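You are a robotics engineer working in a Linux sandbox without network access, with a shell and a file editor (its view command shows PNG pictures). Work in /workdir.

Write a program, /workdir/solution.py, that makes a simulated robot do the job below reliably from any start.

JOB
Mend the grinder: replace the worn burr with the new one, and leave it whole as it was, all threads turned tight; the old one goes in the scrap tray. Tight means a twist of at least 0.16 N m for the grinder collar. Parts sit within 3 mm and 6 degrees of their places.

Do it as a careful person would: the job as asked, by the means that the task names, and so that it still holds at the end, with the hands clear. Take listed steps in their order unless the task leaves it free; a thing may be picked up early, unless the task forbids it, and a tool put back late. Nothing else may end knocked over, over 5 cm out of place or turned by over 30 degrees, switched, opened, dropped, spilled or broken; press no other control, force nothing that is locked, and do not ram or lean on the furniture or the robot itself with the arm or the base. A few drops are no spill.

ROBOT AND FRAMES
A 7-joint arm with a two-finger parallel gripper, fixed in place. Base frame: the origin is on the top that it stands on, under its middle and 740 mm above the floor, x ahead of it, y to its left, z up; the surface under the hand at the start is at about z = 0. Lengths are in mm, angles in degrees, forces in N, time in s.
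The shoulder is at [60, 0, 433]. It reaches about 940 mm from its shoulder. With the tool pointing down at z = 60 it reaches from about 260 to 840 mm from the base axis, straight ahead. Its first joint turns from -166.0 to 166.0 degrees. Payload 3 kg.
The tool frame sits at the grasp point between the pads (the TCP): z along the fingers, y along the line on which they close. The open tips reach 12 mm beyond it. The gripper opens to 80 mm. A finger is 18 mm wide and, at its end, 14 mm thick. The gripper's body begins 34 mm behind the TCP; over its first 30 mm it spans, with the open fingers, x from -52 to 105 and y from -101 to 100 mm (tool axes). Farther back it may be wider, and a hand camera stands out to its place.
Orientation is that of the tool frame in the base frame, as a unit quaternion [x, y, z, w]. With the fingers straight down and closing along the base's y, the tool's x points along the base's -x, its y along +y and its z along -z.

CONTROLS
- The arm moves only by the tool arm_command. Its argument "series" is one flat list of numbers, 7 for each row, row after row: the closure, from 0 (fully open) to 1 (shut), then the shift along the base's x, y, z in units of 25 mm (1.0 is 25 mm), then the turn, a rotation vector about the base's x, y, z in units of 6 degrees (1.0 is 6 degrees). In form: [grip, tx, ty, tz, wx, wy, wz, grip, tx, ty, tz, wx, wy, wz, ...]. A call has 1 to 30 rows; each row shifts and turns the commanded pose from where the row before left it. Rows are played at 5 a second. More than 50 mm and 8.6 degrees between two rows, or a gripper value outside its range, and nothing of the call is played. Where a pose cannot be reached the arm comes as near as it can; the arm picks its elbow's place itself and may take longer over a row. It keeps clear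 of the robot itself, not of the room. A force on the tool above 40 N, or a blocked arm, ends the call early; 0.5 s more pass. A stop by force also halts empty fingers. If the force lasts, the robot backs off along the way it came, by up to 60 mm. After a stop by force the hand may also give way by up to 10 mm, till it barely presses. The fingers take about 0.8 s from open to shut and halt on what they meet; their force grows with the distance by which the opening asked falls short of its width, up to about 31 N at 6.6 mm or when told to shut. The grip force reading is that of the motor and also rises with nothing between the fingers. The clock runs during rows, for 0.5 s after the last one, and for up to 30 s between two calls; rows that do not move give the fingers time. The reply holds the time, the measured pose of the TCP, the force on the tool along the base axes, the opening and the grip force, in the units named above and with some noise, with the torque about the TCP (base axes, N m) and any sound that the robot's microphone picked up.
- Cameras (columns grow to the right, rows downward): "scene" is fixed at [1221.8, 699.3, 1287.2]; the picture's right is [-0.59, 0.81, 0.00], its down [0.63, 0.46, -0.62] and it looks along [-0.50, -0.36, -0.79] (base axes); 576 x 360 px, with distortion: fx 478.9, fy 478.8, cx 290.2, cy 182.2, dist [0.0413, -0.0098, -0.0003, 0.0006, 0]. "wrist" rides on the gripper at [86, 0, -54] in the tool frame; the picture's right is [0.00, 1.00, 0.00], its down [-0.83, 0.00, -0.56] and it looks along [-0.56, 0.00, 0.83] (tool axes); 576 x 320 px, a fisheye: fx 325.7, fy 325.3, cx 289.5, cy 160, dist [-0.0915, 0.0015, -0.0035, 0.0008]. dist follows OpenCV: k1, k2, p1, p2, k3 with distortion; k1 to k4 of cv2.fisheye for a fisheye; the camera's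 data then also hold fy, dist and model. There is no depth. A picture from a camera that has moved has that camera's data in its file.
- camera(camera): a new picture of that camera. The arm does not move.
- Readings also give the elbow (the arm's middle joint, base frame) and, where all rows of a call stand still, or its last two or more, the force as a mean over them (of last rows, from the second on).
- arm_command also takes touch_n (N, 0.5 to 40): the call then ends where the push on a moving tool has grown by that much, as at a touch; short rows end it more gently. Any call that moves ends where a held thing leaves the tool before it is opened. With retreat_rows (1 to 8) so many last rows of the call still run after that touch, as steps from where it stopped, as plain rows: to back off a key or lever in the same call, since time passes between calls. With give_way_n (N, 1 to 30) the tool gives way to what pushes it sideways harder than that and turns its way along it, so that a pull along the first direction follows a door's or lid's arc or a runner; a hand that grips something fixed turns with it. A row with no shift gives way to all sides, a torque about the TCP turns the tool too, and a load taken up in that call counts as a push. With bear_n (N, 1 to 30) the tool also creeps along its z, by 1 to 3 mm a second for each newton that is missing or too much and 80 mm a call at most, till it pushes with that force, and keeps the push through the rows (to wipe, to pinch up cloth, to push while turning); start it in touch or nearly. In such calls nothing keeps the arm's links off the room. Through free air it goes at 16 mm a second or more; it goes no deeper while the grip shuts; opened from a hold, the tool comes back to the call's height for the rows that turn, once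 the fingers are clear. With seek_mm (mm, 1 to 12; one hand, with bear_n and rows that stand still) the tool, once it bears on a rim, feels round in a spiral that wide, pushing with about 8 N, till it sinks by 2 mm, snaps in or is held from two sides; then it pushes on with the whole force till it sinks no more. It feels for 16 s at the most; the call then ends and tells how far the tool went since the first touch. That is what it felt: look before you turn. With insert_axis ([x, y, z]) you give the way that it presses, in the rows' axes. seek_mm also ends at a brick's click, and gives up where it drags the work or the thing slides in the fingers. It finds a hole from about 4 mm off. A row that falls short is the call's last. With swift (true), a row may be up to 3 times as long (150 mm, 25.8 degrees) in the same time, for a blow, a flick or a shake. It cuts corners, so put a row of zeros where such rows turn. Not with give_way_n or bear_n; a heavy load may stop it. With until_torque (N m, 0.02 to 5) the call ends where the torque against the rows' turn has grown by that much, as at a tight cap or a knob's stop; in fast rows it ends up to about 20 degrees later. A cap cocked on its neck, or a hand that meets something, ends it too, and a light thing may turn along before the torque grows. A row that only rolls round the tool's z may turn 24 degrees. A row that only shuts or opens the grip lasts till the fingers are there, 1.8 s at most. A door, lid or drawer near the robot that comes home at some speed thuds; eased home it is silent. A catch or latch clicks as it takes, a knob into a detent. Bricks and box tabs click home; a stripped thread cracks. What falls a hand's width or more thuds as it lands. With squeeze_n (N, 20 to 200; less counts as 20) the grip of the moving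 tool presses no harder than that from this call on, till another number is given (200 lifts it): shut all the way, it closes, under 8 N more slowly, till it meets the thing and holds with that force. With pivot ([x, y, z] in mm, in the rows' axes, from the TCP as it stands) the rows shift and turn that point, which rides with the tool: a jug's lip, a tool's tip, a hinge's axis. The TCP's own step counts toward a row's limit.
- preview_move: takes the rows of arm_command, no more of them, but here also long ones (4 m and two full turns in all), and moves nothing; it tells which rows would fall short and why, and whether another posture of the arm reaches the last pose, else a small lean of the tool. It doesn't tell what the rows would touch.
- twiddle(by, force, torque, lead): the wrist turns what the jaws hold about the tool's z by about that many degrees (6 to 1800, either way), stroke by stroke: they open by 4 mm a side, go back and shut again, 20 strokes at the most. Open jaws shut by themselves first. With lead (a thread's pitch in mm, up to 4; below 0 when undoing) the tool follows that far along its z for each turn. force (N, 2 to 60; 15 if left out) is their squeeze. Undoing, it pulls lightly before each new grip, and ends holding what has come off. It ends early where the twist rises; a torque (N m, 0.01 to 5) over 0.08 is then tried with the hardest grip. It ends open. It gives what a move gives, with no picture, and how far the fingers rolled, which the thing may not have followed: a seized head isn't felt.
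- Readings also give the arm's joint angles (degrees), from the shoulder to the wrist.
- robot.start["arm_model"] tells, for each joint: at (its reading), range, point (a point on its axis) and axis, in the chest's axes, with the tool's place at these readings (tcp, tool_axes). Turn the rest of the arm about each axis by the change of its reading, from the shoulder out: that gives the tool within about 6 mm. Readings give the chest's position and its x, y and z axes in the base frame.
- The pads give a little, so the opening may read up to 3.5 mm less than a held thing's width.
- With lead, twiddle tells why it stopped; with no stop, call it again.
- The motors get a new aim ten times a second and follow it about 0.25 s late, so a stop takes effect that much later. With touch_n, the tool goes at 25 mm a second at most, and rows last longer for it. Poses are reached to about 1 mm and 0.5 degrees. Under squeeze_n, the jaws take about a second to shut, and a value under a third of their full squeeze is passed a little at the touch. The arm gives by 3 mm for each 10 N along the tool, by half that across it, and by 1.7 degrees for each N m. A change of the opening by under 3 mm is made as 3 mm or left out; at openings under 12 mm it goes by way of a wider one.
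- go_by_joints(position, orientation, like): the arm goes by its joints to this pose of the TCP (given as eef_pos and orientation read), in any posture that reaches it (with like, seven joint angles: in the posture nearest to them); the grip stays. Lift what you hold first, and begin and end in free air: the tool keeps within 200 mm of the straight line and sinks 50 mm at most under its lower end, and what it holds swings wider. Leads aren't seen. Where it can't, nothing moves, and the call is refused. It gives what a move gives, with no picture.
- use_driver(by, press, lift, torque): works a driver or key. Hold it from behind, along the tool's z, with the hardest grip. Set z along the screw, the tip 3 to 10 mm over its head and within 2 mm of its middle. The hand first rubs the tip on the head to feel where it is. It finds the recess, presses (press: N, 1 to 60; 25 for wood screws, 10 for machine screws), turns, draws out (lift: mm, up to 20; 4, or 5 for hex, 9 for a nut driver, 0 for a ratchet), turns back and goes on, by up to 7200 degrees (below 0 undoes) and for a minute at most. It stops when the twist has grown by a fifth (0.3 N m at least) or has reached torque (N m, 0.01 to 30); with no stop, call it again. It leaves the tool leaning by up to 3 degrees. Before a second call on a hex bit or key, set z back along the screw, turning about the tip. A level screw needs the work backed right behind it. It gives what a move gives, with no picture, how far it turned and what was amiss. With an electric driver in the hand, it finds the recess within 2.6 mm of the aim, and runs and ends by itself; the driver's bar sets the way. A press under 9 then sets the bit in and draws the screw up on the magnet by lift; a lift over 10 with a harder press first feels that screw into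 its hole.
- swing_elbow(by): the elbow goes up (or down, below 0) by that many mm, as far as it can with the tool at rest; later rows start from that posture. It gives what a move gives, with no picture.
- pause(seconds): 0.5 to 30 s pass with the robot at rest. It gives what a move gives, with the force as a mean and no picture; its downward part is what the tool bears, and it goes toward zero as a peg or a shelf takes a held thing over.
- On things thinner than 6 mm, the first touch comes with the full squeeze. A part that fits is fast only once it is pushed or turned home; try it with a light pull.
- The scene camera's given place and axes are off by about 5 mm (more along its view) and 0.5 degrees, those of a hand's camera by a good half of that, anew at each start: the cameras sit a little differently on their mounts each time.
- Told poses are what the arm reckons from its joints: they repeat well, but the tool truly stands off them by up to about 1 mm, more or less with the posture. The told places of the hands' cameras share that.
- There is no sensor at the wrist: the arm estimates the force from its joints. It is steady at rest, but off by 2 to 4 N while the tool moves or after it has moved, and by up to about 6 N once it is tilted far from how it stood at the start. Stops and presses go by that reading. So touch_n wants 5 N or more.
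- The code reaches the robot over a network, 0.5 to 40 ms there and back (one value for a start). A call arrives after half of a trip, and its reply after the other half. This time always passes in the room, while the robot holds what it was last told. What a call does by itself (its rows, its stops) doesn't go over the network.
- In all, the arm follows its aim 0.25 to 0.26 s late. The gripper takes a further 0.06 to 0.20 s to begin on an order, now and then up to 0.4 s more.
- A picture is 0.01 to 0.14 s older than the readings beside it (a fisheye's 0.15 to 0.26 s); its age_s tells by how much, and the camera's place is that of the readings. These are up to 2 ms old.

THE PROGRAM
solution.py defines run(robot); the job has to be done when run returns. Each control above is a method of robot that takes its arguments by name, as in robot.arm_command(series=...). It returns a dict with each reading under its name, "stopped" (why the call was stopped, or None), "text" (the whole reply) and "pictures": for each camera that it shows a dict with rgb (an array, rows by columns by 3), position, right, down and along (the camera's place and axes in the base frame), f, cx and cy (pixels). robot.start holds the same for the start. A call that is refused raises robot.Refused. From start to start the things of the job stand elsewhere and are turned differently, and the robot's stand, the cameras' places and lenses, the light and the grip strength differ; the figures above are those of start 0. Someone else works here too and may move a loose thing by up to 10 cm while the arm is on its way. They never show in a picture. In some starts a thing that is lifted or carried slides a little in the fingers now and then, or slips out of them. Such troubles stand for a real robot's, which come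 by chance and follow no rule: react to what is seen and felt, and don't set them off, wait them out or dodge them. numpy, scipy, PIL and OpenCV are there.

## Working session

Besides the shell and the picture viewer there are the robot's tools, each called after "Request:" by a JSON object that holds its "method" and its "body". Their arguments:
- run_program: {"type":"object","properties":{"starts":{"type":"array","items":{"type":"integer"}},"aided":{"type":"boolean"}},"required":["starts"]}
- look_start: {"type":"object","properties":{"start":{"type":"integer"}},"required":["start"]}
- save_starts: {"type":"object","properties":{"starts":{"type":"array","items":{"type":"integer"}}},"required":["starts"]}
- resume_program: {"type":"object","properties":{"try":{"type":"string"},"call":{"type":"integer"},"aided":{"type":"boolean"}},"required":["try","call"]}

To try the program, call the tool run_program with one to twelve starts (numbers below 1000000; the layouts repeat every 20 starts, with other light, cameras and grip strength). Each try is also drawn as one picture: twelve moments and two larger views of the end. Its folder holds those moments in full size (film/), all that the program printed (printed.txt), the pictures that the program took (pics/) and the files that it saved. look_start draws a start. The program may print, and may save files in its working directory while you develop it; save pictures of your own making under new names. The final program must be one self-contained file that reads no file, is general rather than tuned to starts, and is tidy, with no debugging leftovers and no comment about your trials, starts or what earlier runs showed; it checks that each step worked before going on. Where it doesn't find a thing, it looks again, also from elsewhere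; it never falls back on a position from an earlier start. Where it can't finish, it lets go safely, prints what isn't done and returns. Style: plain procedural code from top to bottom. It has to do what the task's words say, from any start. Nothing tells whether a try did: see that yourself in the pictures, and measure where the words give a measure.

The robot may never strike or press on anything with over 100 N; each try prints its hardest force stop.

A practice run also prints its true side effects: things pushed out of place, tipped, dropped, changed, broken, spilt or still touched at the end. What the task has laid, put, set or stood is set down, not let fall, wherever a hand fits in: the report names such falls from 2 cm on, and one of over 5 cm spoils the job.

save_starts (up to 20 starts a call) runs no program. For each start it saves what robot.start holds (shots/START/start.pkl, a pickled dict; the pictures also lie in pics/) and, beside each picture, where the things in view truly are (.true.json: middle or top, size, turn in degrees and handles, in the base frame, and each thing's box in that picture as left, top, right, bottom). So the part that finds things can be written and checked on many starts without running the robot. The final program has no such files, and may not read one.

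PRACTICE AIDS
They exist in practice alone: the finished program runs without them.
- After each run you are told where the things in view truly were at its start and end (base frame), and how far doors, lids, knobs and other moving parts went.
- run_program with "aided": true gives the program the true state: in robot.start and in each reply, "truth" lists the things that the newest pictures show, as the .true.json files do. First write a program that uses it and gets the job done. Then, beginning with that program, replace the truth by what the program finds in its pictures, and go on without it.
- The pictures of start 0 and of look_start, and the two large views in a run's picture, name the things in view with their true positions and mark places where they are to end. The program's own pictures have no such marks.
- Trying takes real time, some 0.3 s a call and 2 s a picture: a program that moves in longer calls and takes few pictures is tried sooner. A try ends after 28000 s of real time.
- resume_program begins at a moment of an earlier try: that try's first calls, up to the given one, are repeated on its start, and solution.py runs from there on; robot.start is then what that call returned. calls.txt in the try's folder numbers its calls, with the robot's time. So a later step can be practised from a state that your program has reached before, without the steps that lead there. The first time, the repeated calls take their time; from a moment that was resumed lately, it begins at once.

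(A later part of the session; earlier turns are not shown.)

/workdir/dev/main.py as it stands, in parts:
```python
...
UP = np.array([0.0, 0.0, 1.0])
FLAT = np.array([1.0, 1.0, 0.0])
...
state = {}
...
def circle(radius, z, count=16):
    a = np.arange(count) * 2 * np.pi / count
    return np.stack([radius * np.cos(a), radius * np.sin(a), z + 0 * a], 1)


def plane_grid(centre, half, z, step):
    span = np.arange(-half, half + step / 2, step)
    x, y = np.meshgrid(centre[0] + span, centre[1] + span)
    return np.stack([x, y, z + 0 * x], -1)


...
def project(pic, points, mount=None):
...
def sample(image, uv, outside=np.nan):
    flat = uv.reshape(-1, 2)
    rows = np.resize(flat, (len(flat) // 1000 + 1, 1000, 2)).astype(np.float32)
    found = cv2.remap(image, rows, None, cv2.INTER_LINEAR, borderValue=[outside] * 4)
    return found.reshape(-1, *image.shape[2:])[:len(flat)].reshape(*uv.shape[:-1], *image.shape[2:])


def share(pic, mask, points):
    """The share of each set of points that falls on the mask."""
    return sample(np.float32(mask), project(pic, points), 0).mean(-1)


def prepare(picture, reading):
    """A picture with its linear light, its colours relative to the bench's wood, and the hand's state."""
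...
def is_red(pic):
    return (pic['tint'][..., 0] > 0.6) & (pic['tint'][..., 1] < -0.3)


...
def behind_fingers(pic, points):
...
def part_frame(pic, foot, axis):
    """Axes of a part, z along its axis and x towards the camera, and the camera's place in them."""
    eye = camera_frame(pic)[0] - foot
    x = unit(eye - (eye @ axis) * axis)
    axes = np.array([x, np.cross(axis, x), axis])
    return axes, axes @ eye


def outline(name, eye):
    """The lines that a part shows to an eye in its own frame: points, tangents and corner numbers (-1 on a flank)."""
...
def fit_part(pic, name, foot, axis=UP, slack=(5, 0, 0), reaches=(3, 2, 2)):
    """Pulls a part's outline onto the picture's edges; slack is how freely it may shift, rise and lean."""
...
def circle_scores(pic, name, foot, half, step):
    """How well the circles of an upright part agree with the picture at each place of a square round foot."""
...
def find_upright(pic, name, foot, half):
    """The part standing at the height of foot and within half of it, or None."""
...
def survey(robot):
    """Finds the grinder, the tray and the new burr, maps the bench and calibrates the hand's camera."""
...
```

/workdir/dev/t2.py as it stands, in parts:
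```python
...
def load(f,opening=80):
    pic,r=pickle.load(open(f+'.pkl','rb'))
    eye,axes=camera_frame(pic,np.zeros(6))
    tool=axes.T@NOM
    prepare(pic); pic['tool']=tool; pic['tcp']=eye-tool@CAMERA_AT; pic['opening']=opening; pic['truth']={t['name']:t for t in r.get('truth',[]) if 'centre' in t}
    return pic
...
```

Request:
{"method": "run_program", "body": {"starts": [1,2,3,5,7,9,10,11,13,14,15,17], "aided": true}}

```text
start 1: the program crashed; ended at 35 s after 20 calls; force stops 0; side effects: none; picture: runs/019_start1/film.png
truly, at the start (base frame, mm): new burr middle [269.0, 221.0, 12.0], turned -95.0 degrees; bean hopper middle [276.0, 403.0, 187.0], turned 45.0 degrees; hopper lid middle [276.0, 403.0, 239.0], turned 45.0 degrees; grinder collar middle [276.0, 403.0, 133.0], turned 45.0 degrees; scrap tray top [481.0, 523.0, 4.0], turned 45.0 degrees
truly, at the end (base frame, mm): new burr middle [269.0, 221.0, 12.0], turned -95.0 degrees; bean hopper middle [276.0, 403.0, 187.0], turned 45.0 degrees; hopper lid middle [276.0, 403.0, 239.0], turned 45.0 degrees; grinder collar middle [276.0, 403.0, 133.0], turned 45.0 degrees; scrap tray top [481.0, 523.0, 4.0], turned 45.0 degrees; grinder body middle [295.0, 384.0, 64.0], turned 45.0 degrees; leaflet middle [-2.0, 464.0, 133.0], turned 45.0 degrees; scrap tray middle [481.0, 523.0, 14.0], turned 45.0 degrees
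Traceback (most recent call last):
  File "solution.py", line 630, in run
    survey(robot)
    ~~~~~~^^^^^^^
  File "solution.py", line 600, in survey
    raise Stuck('the views of the grinder do not agree')
<run_path>.Stuck: the views of the grinder do not agree

start 2: the program ran to its end; ended at 35 s after 21 calls; force stops 0; side effects: none; picture: runs/019_start2/film.png
truly, at the start (base frame, mm): new burr middle [181.0, -229.0, 12.0], turned -10.0 degrees; bean hopper middle [403.0, -276.0, 187.0], turned -45.0 degrees; hopper lid middle [403.0, -276.0, 239.0], turned -45.0 degrees; grinder collar middle [403.0, -276.0, 133.0], turned -45.0 degrees; scrap tray top [523.0, -481.0, 4.0], turned -45.0 degrees
truly, at the end (base frame, mm): new burr middle [181.0, -229.0, 12.0], turned -10.0 degrees; bean hopper middle [403.0, -276.0, 187.0], turned -45.0 degrees; hopper lid middle [403.0, -276.0, 239.0], turned -45.0 degrees; grinder collar middle [403.0, -276.0, 133.0], turned -45.0 degrees; scrap tray top [523.0, -481.0, 4.0], turned -45.0 degrees; grinder body middle [384.0, -295.0, 64.0], turned -45.0 degrees; scrap tray middle [523.0, -481.0, 14.0], turned -45.0 degrees
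mount [-5.11  0.02  4.36  0.02 -2.23  3.13] centre [ 403.75 -276.57    0.  ] tray [ 539. -472.    4.] burr {'foot': array([ 179.74404199, -246.11321448,    0.        ]), 'axis': array([0., 0., 1.]), 'match': np.float64(0.9129891881740756)}
[-54.7, -1.5, 15.9, 148.1, 0.7, 33.5, -45.4] 34.3

start 3: the program ran to its end; ended at 34 s after 21 calls; force stops 0; side effects: none; picture: runs/019_start3/film.png
truly, at the start (base frame, mm): new burr middle [321.0, 740.0, 12.0], turned 119.0 degrees; bean hopper middle [219.0, 445.0, 187.0], turned -135.0 degrees; hopper lid middle [219.0, 445.0, 239.0], turned -135.0 degrees; grinder collar middle [219.0, 445.0, 133.0], turned -135.0 degrees; scrap tray top [14.0, 325.0, 4.0], turned -135.0 degrees; grinder body middle [200.0, 465.0, 64.0], turned -135.0 degrees
truly, at the end (base frame, mm): new burr middle [321.0, 740.0, 12.0], turned 119.0 degrees; bean hopper middle [219.0, 445.0, 187.0], turned -135.0 degrees; hopper lid middle [219.0, 445.0, 239.0], turned -135.0 degrees; grinder collar middle [219.0, 445.0, 133.0], turned -135.0 degrees; scrap tray top [14.0, 325.0, 4.0], turned -135.0 degrees; grinder body middle [200.0, 465.0, 64.0], turned -135.0 degrees; scrap tray middle [14.0, 325.0, 14.0], turned -135.0 degrees; leaflet middle [537.0, 436.0, 133.0], turned -120.0 degrees
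mount [-0.14  0.57  2.38  0.1  -0.11 -0.  ] centre [219.4  445.34   0.  ] tray [ 16. 326.   4.] burr {'foot': array([322.8135866 , 740.26601359,   0.        ]), 'axis': array([0., 0., 1.]), 'match': np.float64(0.9384398613974164)}
[78.6, 3.0, -8.3, 142.4, 0.6, 34.7, -45.6] 33.8

start 5: the program ran to its end; ended at 34 s after 21 calls; force stops 0; side effects: none; picture: runs/019_start5/film.png
truly, at the start (base frame, mm): new burr middle [253.0, 232.0, 12.0], turned 18.0 degrees; bean hopper middle [276.0, 403.0, 187.0], turned 45.0 degrees; hopper lid middle [276.0, 403.0, 239.0], turned 45.0 degrees; grinder collar middle [276.0, 403.0, 133.0], turned 45.0 degrees; scrap tray top [481.0, 523.0, 4.0], turned 45.0 degrees; leaflet middle [-49.0, 502.0, 133.0], turned 44.0 degrees
truly, at the end (base frame, mm): new burr middle [253.0, 232.0, 12.0], turned 18.0 degrees; bean hopper middle [276.0, 403.0, 187.0], turned 45.0 degrees; hopper lid middle [276.0, 403.0, 239.0], turned 45.0 degrees; grinder collar middle [276.0, 403.0, 133.0], turned 45.0 degrees; scrap tray top [481.0, 523.0, 4.0], turned 45.0 degrees; grinder body middle [295.0, 384.0, 64.0], turned 45.0 degrees; scrap tray middle [481.0, 523.0, 14.0], turned 45.0 degrees; leaflet middle [-49.0, 502.0, 133.0], turned 44.0 degrees
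mount [-6.47  3.36 -0.9   0.15 -1.56  2.4 ] centre [275.9  403.32   0.  ] tray [473. 534.   4.] burr {'foot': array([263.32276896, 230.81191932,   0.        ]), 'axis': array([0., 0., 1.]), 'match': np.float64(0.8825758325625607)}
[58.9, 0.8, 2.9, 145.3, 0.0, 34.0, -45.1] 33.9

start 7: the program crashed; ended at 35 s after 20 calls; force stops 0; side effects: none; picture: runs/019_start7/film.png
truly, at the start (base frame, mm): new burr middle [335.0, 203.0, 12.0], turned -146.0 degrees; bean hopper middle [311.0, 368.0, 187.0], turned 45.0 degrees; hopper lid middle [311.0, 368.0, 239.0], turned 45.0 degrees; grinder collar middle [311.0, 368.0, 133.0], turned 45.0 degrees; scrap tray top [516.0, 488.0, 4.0], turned 45.0 degrees; leaflet middle [-3.0, 467.0, 133.0], turned 34.0 degrees
truly, at the end (base frame, mm): new burr middle [335.0, 203.0, 12.0], turned -146.0 degrees; bean hopper middle [311.0, 368.0, 187.0], turned 45.0 degrees; hopper lid middle [311.0, 368.0, 239.0], turned 45.0 degrees; grinder collar middle [311.0, 368.0, 133.0], turned 45.0 degrees; scrap tray top [516.0, 488.0, 4.0], turned 45.0 degrees; grinder body middle [330.0, 348.0, 64.0], turned 45.0 degrees; scrap tray middle [516.0, 488.0, 14.0], turned 45.0 degrees; leaflet middle [-3.0, 467.0, 133.0], turned 34.0 degrees
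Traceback (most recent call last):
  File "solution.py", line 630, in run
    survey(robot)
    ~~~~~~^^^^^^^
  File "solution.py", line 600, in survey
    raise Stuck('the views of the grinder do not agree')
<run_path>.Stuck: the views of the grinder do not agree

start 9: the program ran to its end; ended at 33 s after 21 calls; force stops 0; side effects: none; picture: runs/019_start9/film.png
truly, at the start (base frame, mm): new burr middle [724.0, -279.0, 12.0], turned 70.0 degrees; bean hopper middle [445.0, -219.0, 187.0], turned 135.0 degrees; hopper lid middle [445.0, -219.0, 239.0], turned 135.0 degrees; grinder collar middle [445.0, -219.0, 133.0], turned 135.0 degrees; scrap tray top [325.0, -14.0, 4.0], turned 135.0 degrees; grinder body middle [465.0, -200.0, 64.0], turned 135.0 degrees; leaflet middle [413.0, -596.0, 133.0], turned 141.0 degrees
truly, at the end (base frame, mm): new burr middle [724.0, -279.0, 12.0], turned 70.0 degrees; bean hopper middle [445.0, -219.0, 187.0], turned 135.0 degrees; hopper lid middle [445.0, -219.0, 239.0], turned 135.0 degrees; grinder collar middle [445.0, -219.0, 133.0], turned 135.0 degrees; scrap tray top [325.0, -14.0, 4.0], turned 135.0 degrees; grinder body middle [465.0, -200.0, 64.0], turned 135.0 degrees; scrap tray middle [325.0, -14.0, 14.0], turned 135.0 degrees; leaflet middle [413.0, -596.0, 133.0], turned 141.0 degrees
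mount [ 2.5   2.11 -3.7   0.28 -0.02 -0.05] centre [ 445.17 -219.15    0.  ] tray [326. -13.   4.] burr {'foot': array([ 723.39429095, -279.95193752,    0.        ]), 'axis': array([0., 0., 1.]), 'match': np.float64(0.9414362093198982)}
[25.4, -2.6, -55.5, 148.1, -3.9, 33.2, -42.3] 33.0

start 10: the program crashed; ended at 36 s after 16 calls; force stops 0; side effects: none; picture: runs/019_start10/film.png
truly, at the start (base frame, mm): new burr middle [279.0, -32.0, 12.0], turned -158.0 degrees; bean hopper middle [430.0, 90.0, 187.0], turned 0.0 degrees; hopper lid middle [430.0, 90.0, 239.0], turned 0.0 degrees; grinder collar middle [430.0, 90.0, 133.0], turned 0.0 degrees; scrap tray top [660.0, 30.0, 4.0], turned 0.0 degrees; grinder body middle [430.0, 63.0, 64.0], turned 0.0 degrees
truly, at the end (base frame, mm): new burr middle [279.0, -32.0, 12.0], turned -158.0 degrees; bean hopper middle [430.0, 90.0, 187.0], turned 0.0 degrees; hopper lid middle [430.0, 90.0, 239.0], turned 0.0 degrees; grinder collar middle [430.0, 90.0, 133.0], turned 0.0 degrees; scrap tray top [660.0, 30.0, 4.0], turned 0.0 degrees
Traceback (most recent call last):
  File "solution.py", line 630, in run
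    survey(robot)
    ~~~~~~^^^^^^^
  File "solution.py", line 593, in survey
    lid = find_grinder(robot)
  File "solution.py", line 587, in find_grinder
    raise Stuck('the grinder was not found')
<run_path>.Stuck: the grinder was not found

start 11: the program crashed; ended at 33 s after 20 calls; force stops 0; side effects: none; picture: runs/019_start11/film.png
truly, at the start (base frame, mm): new burr middle [589.0, 270.0, 12.0], turned 38.0 degrees; bean hopper middle [420.0, 210.0, 187.0], turned -180.0 degrees; hopper lid middle [420.0, 210.0, 239.0], turned -180.0 degrees; grinder collar middle [420.0, 210.0, 133.0], turned -180.0 degrees; scrap tray top [190.0, 270.0, 4.0], turned -180.0 degrees; grinder body middle [420.0, 238.0, 64.0], turned -180.0 degrees
truly, at the end (base frame, mm): new burr middle [589.0, 270.0, 12.0], turned 38.0 degrees; bean hopper middle [420.0, 210.0, 187.0], turned -180.0 degrees; hopper lid middle [420.0, 210.0, 239.0], turned -180.0 degrees; grinder collar middle [420.0, 210.0, 133.0], turned -180.0 degrees; scrap tray top [190.0, 270.0, 4.0], turned -180.0 degrees; grinder body middle [420.0, 238.0, 64.0], turned -180.0 degrees; scrap tray middle [190.0, 270.0, 14.0], turned -180.0 degrees
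Traceback (most recent call last):
  File "solution.py", line 630, in run
    survey(robot)
    ~~~~~~^^^^^^^
  File "solution.py", line 600, in survey
    raise Stuck('the views of the grinder do not agree')
<run_path>.Stuck: the views of the grinder do not agree

start 13: the program ran to its end; ended at 33 s after 21 calls; force stops 0; side effects: none; picture: runs/019_start13/film.png
truly, at the start (base frame, mm): new burr middle [186.0, 285.0, 12.0], turned 27.0 degrees; bean hopper middle [311.0, 368.0, 187.0], turned 45.0 degrees; hopper lid middle [311.0, 368.0, 239.0], turned 45.0 degrees; grinder collar middle [311.0, 368.0, 133.0], turned 45.0 degrees; scrap tray top [516.0, 488.0, 4.0], turned 45.0 degrees
truly, at the end (base frame, mm): new burr middle [186.0, 285.0, 12.0], turned 27.0 degrees; bean hopper middle [311.0, 368.0, 187.0], turned 45.0 degrees; hopper lid middle [311.0, 368.0, 239.0], turned 45.0 degrees; grinder collar middle [311.0, 368.0, 133.0], turned 45.0 degrees; scrap tray top [516.0, 488.0, 4.0], turned 45.0 degrees; grinder body middle [331.0, 348.0, 64.0], turned 45.0 degrees; scrap tray middle [516.0, 488.0, 14.0], turned 45.0 degrees; leaflet middle [-24.0, 478.0, 133.0], turned 54.0 degrees
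mount [-7.8   1.78 -2.2   0.18 -2.57  3.72] centre [311.17 366.72   0.  ] tray [505. 501.   4.] burr {'foot': array([193.3044179, 272.6699772,   0.       ]), 'axis': array([0., 0., 1.]), 'match': np.float64(0.9256387470043965)}
[88.9, -1.1, -33.6, 147.5, -1.0, 33.6, -44.5] 32.9

start 14: the program crashed; ended at 36 s after 18 calls; force stops 3, the hardest at 68 N; side effects: none; picture: runs/019_start14/film.png
truly, at the start (base frame, mm): new burr middle [536.0, 279.0, 12.0], turned -58.0 degrees; bean hopper middle [420.0, 210.0, 187.0], turned -180.0 degrees; hopper lid middle [420.0, 210.0, 239.0], turned -180.0 degrees; grinder collar middle [420.0, 210.0, 133.0], turned -180.0 degrees; scrap tray top [190.0, 270.0, 4.0], turned -180.0 degrees; grinder body middle [420.0, 238.0, 64.0], turned -180.0 degrees
truly, at the end (base frame, mm): new burr middle [536.0, 279.0, 12.0], turned -58.0 degrees; bean hopper middle [420.0, 210.0, 187.0], turned -180.0 degrees; hopper lid middle [420.0, 210.0, 239.0], turned -180.0 degrees; grinder collar middle [420.0, 210.0, 133.0], turned -180.0 degrees; scrap tray top [190.0, 270.0, 4.0], turned -180.0 degrees
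Traceback (most recent call last):
  File "solution.py", line 630, in run
    survey(robot)
    ~~~~~~^^^^^^^
  File "solution.py", line 593, in survey
    lid = find_grinder(robot)
  File "solution.py", line 583, in find_grinder
    pic = look_from(robot, overview_pose(guess, SURVEY_HEIGHT, 0))
  File "solution.py", line 566, in look_from
    travel(robot, pose)
    ~~~~~~^^^^^^^^^^^^^
  File "solution.py", line 536, in travel
    raise Setback('the hand did not get through')
<run_path>.Setback: the hand did not get through

start 15: the program ran to its end; ended at 34 s after 21 calls; force stops 0; side effects: none; picture: runs/019_start15/film.png
truly, at the start (base frame, mm): new burr middle [160.0, -173.0, 12.0], turned 43.0 degrees; bean hopper middle [403.0, -276.0, 187.0], turned -45.0 degrees; hopper lid middle [403.0, -276.0, 239.0], turned -45.0 degrees; grinder collar middle [403.0, -276.0, 133.0], turned -45.0 degrees; scrap tray top [523.0, -481.0, 4.0], turned -45.0 degrees; leaflet middle [343.0, 120.0, 133.0], turned -55.0 degrees; grinder body middle [384.0, -295.0, 64.0], turned -45.0 degrees
truly, at the end (base frame, mm): new burr middle [160.0, -173.0, 12.0], turned 43.0 degrees; bean hopper middle [403.0, -276.0, 187.0], turned -45.0 degrees; hopper lid middle [403.0, -276.0, 239.0], turned -45.0 degrees; grinder collar middle [403.0, -276.0, 133.0], turned -45.0 degrees; scrap tray top [523.0, -481.0, 4.0], turned -45.0 degrees; grinder body middle [384.0, -295.0, 64.0], turned -45.0 degrees; scrap tray middle [523.0, -481.0, 14.0], turned -45.0 degrees; leaflet middle [343.0, 120.0, 133.0], turned -55.0 degrees
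mount [ 6.25  1.92  1.85 -0.06  1.07 -2.23] centre [ 403.63 -275.78    0.  ] tray [ 514. -485.    4.] burr {'foot': array([ 165.32936704, -160.97749784,    0.        ]), 'axis': array([0., 0., 1.]), 'match': np.float64(0.9101589783296983)}
[14.5, -2.9, -53.7, 148.7, -4.2, 33.1, -41.8] 33.3

start 17: the program crashed; ended at 16 s after 10 calls; force stops 3, the hardest at 49 N; side effects: none; picture: runs/019_start17/film.png
truly, at the start (base frame, mm): new burr middle [232.0, 706.0, 12.0], turned 39.0 degrees; bean hopper middle [219.0, 445.0, 187.0], turned -135.0 degrees; hopper lid middle [219.0, 445.0, 239.0], turned -135.0 degrees; grinder collar middle [219.0, 445.0, 133.0], turned -135.0 degrees; scrap tray top [14.0, 325.0, 4.0], turned -135.0 degrees
truly, at the end (base frame, mm): new burr middle [232.0, 706.0, 12.0], turned 39.0 degrees; bean hopper middle [219.0, 445.0, 187.0], turned -135.0 degrees; hopper lid middle [219.0, 445.0, 239.0], turned -135.0 degrees; grinder collar middle [219.0, 445.0, 133.0], turned -135.0 degrees; scrap tray top [14.0, 325.0, 4.0], turned -135.0 degrees
Traceback (most recent call last):
  File "solution.py", line 630, in run
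    survey(robot)
    ~~~~~~^^^^^^^
  File "solution.py", line 593, in survey
    lid = find_grinder(robot)
  File "solution.py", line 583, in find_grinder
    pic = look_from(robot, overview_pose(guess, SURVEY_HEIGHT, 0))
  File "solution.py", line 566, in look_from
    travel(robot, pose)
    ~~~~~~^^^^^^^^^^^^^
  File "solution.py", line 536, in travel
    raise Setback('the hand did not get through')
<run_path>.Setback: the hand did not get through
```

```bash
cd /workdir; cat runs/019_start14/calls.txt; cat runs/019_start17/calls.txt; python3 - <<'EOF'
import pickle
for s in (14,17,10):
    st=pickle.load(open(f'shots/{s}/start.pkl','rb')); print(s,st['joint angles'],st['elbow'],st['eef_pos'],st['orientation'])
    P,S=pickle.load(open(f'runs/019_start{s}/survey.pkl','rb'))
    for p,r in P: print('   ',r['eef_pos'],r['joint angles'],r['elbow'],r['stopped'])
EOF
```

```text
1 1.1 s arm_command
2 1.1 s camera
3 3.7 s arm_command
4 3.7 s camera
5 7.2 s arm_command
6 7.2 s camera
7 11.9 s arm_command
8 11.9 s camera
9 16.6 s arm_command
10 16.6 s camera
11 23.5 s arm_command
12 30.0 s arm_command
13 31.0 s arm_command
14 31.9 s arm_command
15 33.0 s arm_command
16 34.0 s arm_command
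17 35.1 s arm_command
18 36.0 s arm_command
1 0.7 s arm_command
2 0.8 s camera
3 5.9 s arm_command
4 5.9 s camera
5 10.5 s arm_command
6 11.5 s arm_command
7 12.6 s arm_command
8 13.5 s arm_command
9 14.6 s arm_command
10 15.6 s arm_command
14 [35.7, -18.4, -1.0, 140.9, -0.4, 57.4, 34.9] [42.9, -14.0, 758.8] [417.7, 247.2, 414.8] [-0.001, 1.0, 0.0, 0.001]
    [417.3, 246.6, 479.7] [35.2, -21.8, -0.5, 134.2, -0.3, 67.5, 34.7] [27.2, -24.0, 756.9] None
    [420.3, 229.6, 480.0] [38.8, -23.1, -5.7, 135.3, -2.3, 67.7, 2.1] [27.1, -37.0, 755.9] None
    [510.2, -0.2, 479.8] [23.3, -20.1, -21.0, 131.2, -7.6, 68.1, 6.3] [38.0, -41.8, 755.8] None
    [348.7, 344.4, 480.2] [47.9, -18.9, 2.0, 131.5, 0.5, 67.5, -0.2] [41.9, -16.0, 759.0] None
    [-18.3, 443.2, 480.1] [73.0, -20.8, 24.3, 131.3, 8.9, 68.1, -7.5] [14.9, -30.1, 754.9] None
17 [56.4, -23.2, 34.9, 127.5, 13.7, 72.3, 84.8] [-14.0, -25.8, 750.1] [9.9, 452.3, 503.4] [0.0, 1.0, 0.001, 0.0]
    [9.9, 452.4, 503.5] [56.4, -23.3, 34.9, 127.5, 13.7, 72.3, 84.8] [-14.0, -25.8, 750.1] None
    [210.1, 460.0, 480.1] [55.4, -13.5, 15.5, 125.8, 3.7, 67.1, -3.1] [43.9, 14.9, 759.0] None
10 [22.9, -34.2, -12.9, 152.0, -8.1, 61.9, 16.1] [-35.2, -59.9, 740.0] [414.5, 57.4, 422.3] [0.0, 1.0, 0.0, -0.002]
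    [414.4, 57.1, 480.2] [22.7, -36.7, -11.5, 145.2, -7.2, 71.2, 15.8] [-48.0, -63.0, 734.9] None
    [439.9, 70.2, 480.1] [25.7, -31.4, -13.2, 141.3, -7.3, 69.8, 6.8] [-17.8, -59.0, 744.8] None
    [510.1, 0.1, 480.3] [21.2, -20.1, -19.1, 131.5, -7.1, 67.6, 5.9] [36.9, -38.1, 757.2] None
    [348.8, 344.5, 480.1] [46.0, -18.9, 3.7, 131.5, 1.3, 67.5, -0.9] [38.8, -13.9, 759.0] None
    [-18.5, 443.7, 479.9] [71.1, -21.2, 26.1, 131.4, 9.6, 68.0, -7.9] [10.8, -31.0, 754.0] None
    [348.9, -344.7, 480.2] [-4.3, -25.4, -40.3, 130.8, -17.3, 70.0, 14.2] [-22.0, -47.1, 745.9] None
    [-18.4, -443.3, 480.1] [-35.7, -35.4, -54.2, 129.8, -29.0, 74.8, 23.7] [-96.2, 29.0, 719.1] None
```

View /workdir/runs/019_start17/film.png

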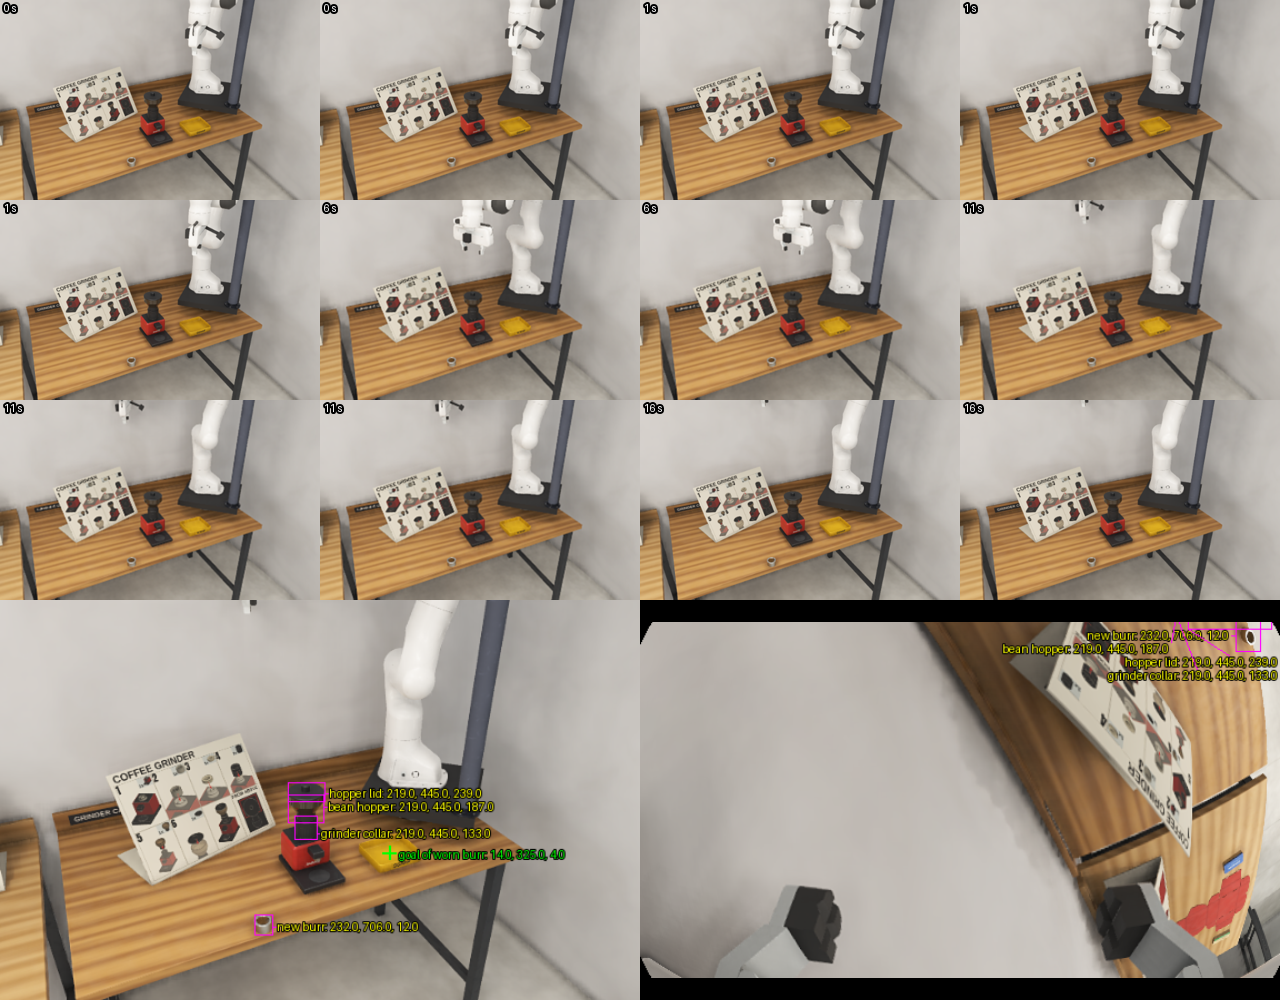

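View /workdir/runs/019_start14/film.png

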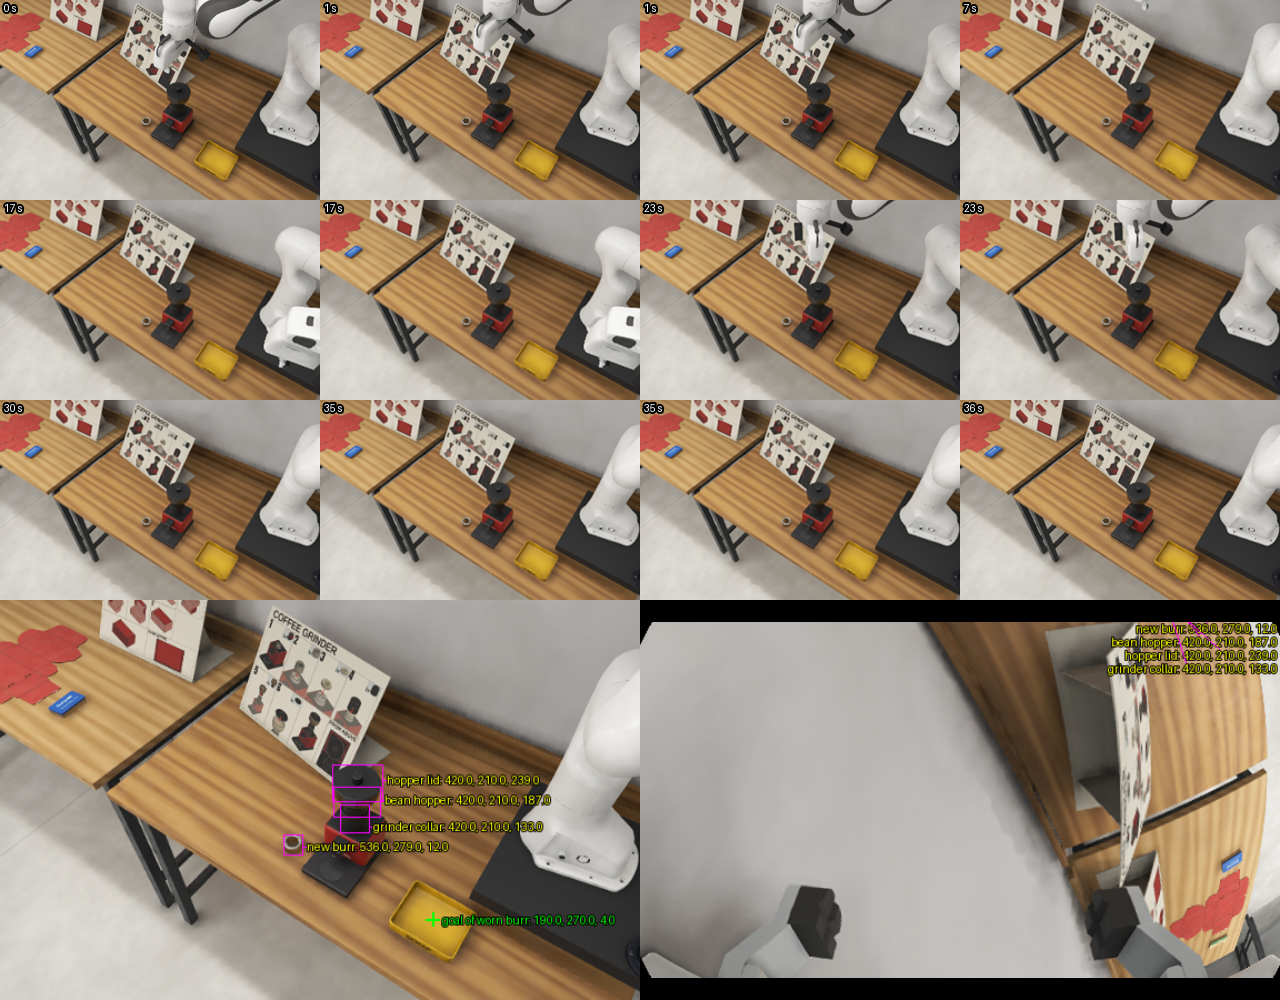

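```bash
cd /workdir/dev; cat > off.py <<'EOF'
import pickle,sys,glob,time
from main import *
import main
def loadpics(f):
    P,S=pickle.load(open(f,'rb')); return [prepare(p,r) for p,r in P],S
def draw(pic,name,foot,axis=UP,px=400):
    axes,eye=part_frame(pic,foot,axis); P,T,tag=outline(name,eye); W=P@axes+foot; uv=project(pic,W); hid=behind_fingers(pic,W)
    c=(uv.min(0)+uv.max(0))/2; h=(uv.max(0)-uv.min(0)).max()/2+15; scale=px/2/h
    M=np.array([[-scale,0,px/2+c[0]*scale],[0,-scale,px/2+c[1]*scale]])
    im=cv2.warpAffine((255*(pic['rgb'][:,:,::-1]/255.)**0.7).astype(np.uint8),M,(px,px),flags=cv2.INTER_CUBIC)
    for p,hh in zip(uv@M[:,:2].T+M[:,2],hid): cv2.circle(im,(int(p[0]*8),int(p[1]*8)),8,(0,0,255) if hh else (0,255,0),-1,cv2.LINE_AA,3)
    return im
def sheet(ims,cols,f='/workdir/pics/m1.png'):
    ims=list(ims)
    while len(ims)%cols: ims.append(ims[0]*0)
    cv2.imwrite(f,np.vstack([np.hstack(ims[i:i+cols]) for i in range(0,len(ims),cols)]))
TG={0:(470,160),1:(276,403),2:(403,-276),3:(219,445),5:(276,403),7:(311,368),9:(445,-219),10:(430,90),11:(420,210),13:(311,368),14:(420,210),15:(403,-276),17:(219,445)}
EOF
cat > t9.py <<'EOF'
from off import *
ims=[]
for s in TG:
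    pics,S=loadpics(glob.glob(f'../runs/01[89]_start{s}/survey.pkl')[0]); state['mount']=np.zeros(6); G=np.array([*TG[s],224.])
    pic=pics[1]; sc=circle_scores(pic,'lid',G,30,1.0); i=np.unravel_index(sc.argmax(),sc.shape); pl=plane_grid(G,30,224,1.0)[i]
    f=fit_part(pic,'lid',pl); face=circle(30,11,32)+f['foot']; t=np.median(sample(pic['tint'],project(pic,face)),0)
    print(s,(f['foot']-G).round(1),sc.max().round(2),f['match'].round(2),t.round(2),share(pic,is_red(pic),f['foot']*FLAT+circle(50,95,40)).round(3),find_upright(pic,'lid',G,300) is not None, [None if x is None else (x['foot']-G)[:2].round(1).tolist()+[round(float(x['match']),2)] for x in [find_upright(p,'lid',G,30) for p in pics[2:10]]] if len(pics)>9 else '')
    ims.append(draw(pic,'lid',f['foot']))
sheet(ims,5)
EOF
python3 t9.py
```

```text
0 [ 0.3 -3.2  0. ] 0.68 0.8 [-0.49 -0.83 -1.02] 0.098 True [[-4.0, -1.1, 0.8], [0.8, -3.3, 0.81], [3.3, 2.2, 0.8], [-1.3, 3.5, 0.83], None, None, None, None]
1 [3.8 0.8 0. ] 0.61 0.76 [-0.67 -1.   -0.7 ] 0.072 True [[-0.5, -2.4, 0.79], [3.6, 0.5, 0.73], [1.4, 4.0, 0.67], [-3.2, 2.7, 0.71], None, None, None, None]
2 [ 0.7 -1.2  0. ] 0.79 0.8 [-0.69 -1.01 -0.73] 0.116 True [[0.6, 0.9, 0.81], [0.2, -1.6, 0.82], [1.1, -2.4, 0.73], [2.3, -0.9, 0.76], None, None, None, None]
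3 [ 0.5 -1.6  0. ] 0.75 0.83 [-0.56 -0.82 -1.11] 0.15 True [[-1.1, 0.3, 0.77], [0.5, -1.6, 0.84], [2.5, 0.1, 0.92], [0.9, 2.4, 0.87], [1.6, 1.0, 0.77], [-1.0, -0.7, 0.74], [1.2, -1.1, 0.74], None]
5 [-3.9 -1.8  0. ] 0.72 0.83 [-0.69 -1.   -0.82] 0.148 True [[-2.4, 3.5, 0.85], [-4.1, -2.1, 0.88], [2.8, -3.9, 0.74], [4.2, 1.8, 0.79], None, [-4.2, 1.1, 0.56], None, None]
7 [ 3.3 -0.4  0. ] 0.69 0.86 [-0.65 -1.03 -0.88] 0.081 True [[0.2, -3.6, 0.84], [3.4, 0.2, 0.81], [-0.1, 3.8, 0.8], [-3.9, 0.8, 0.8], [-2.1, 2.9, 0.62], [1.4, -2.9, 0.66], None, None]
9 [-4.2 -1.1  0. ] 0.68 0.85 [-0.52 -0.84 -1.13] 0.085 True [[-1.4, 3.9, 0.78], [-4.4, -1.2, 0.84], [0.9, -4.6, 0.77], [4.1, -0.1, 0.8], None, None, None, None]
10 [-3.6 -3.5  0. ] 0.61 0.88 [-0.73 -1.01 -0.86] 0.016 True 
11 [ 0.3 -1.6  0. ] 0.67 0.75 [-0.53 -0.84 -1.12] 0.097 True [[-2.3, -1.4, 0.72], [0.3, -1.6, 0.83], [0.5, 1.2, 0.78], [-2.5, 2.1, 0.8], [-0.9, 1.3, 0.56], [-0.9, -1.8, 0.62], [1.1, -0.1, 0.61], None]
13 [-1.5 -2.7  0. ] 0.65 0.77 [-0.7  -1.03 -0.81] 0.138 True [[-0.7, 0.1, 0.75], [-1.0, -2.2, 0.74], [2.1, -3.6, 0.7], [2.9, 0.2, 0.69], None, None, None, None]
14 [-1.6  0.8  0. ] 0.5 0.87 [-0.51 -0.84 -1.35] 0.081 False 
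15 [-3.9 -2.1  0. ] 0.72 0.84 [-0.69 -1.   -0.72] 0.151 True [[-2.6, 4.1, 0.85], [-3.6, -2.3, 0.85], [2.9, -4.1, 0.81], [4.7, 2.6, 0.79], [4.5, -1.4, 0.83], [-3.1, 2.0, 0.82], [-1.2, -3.6, 0.82], [-0.9, -3.1, 0.63]]
17 [-2.7 -5.4  0. ] 0.48 0.88 [-0.53 -0.85 -1.53] 0.0 True 
```

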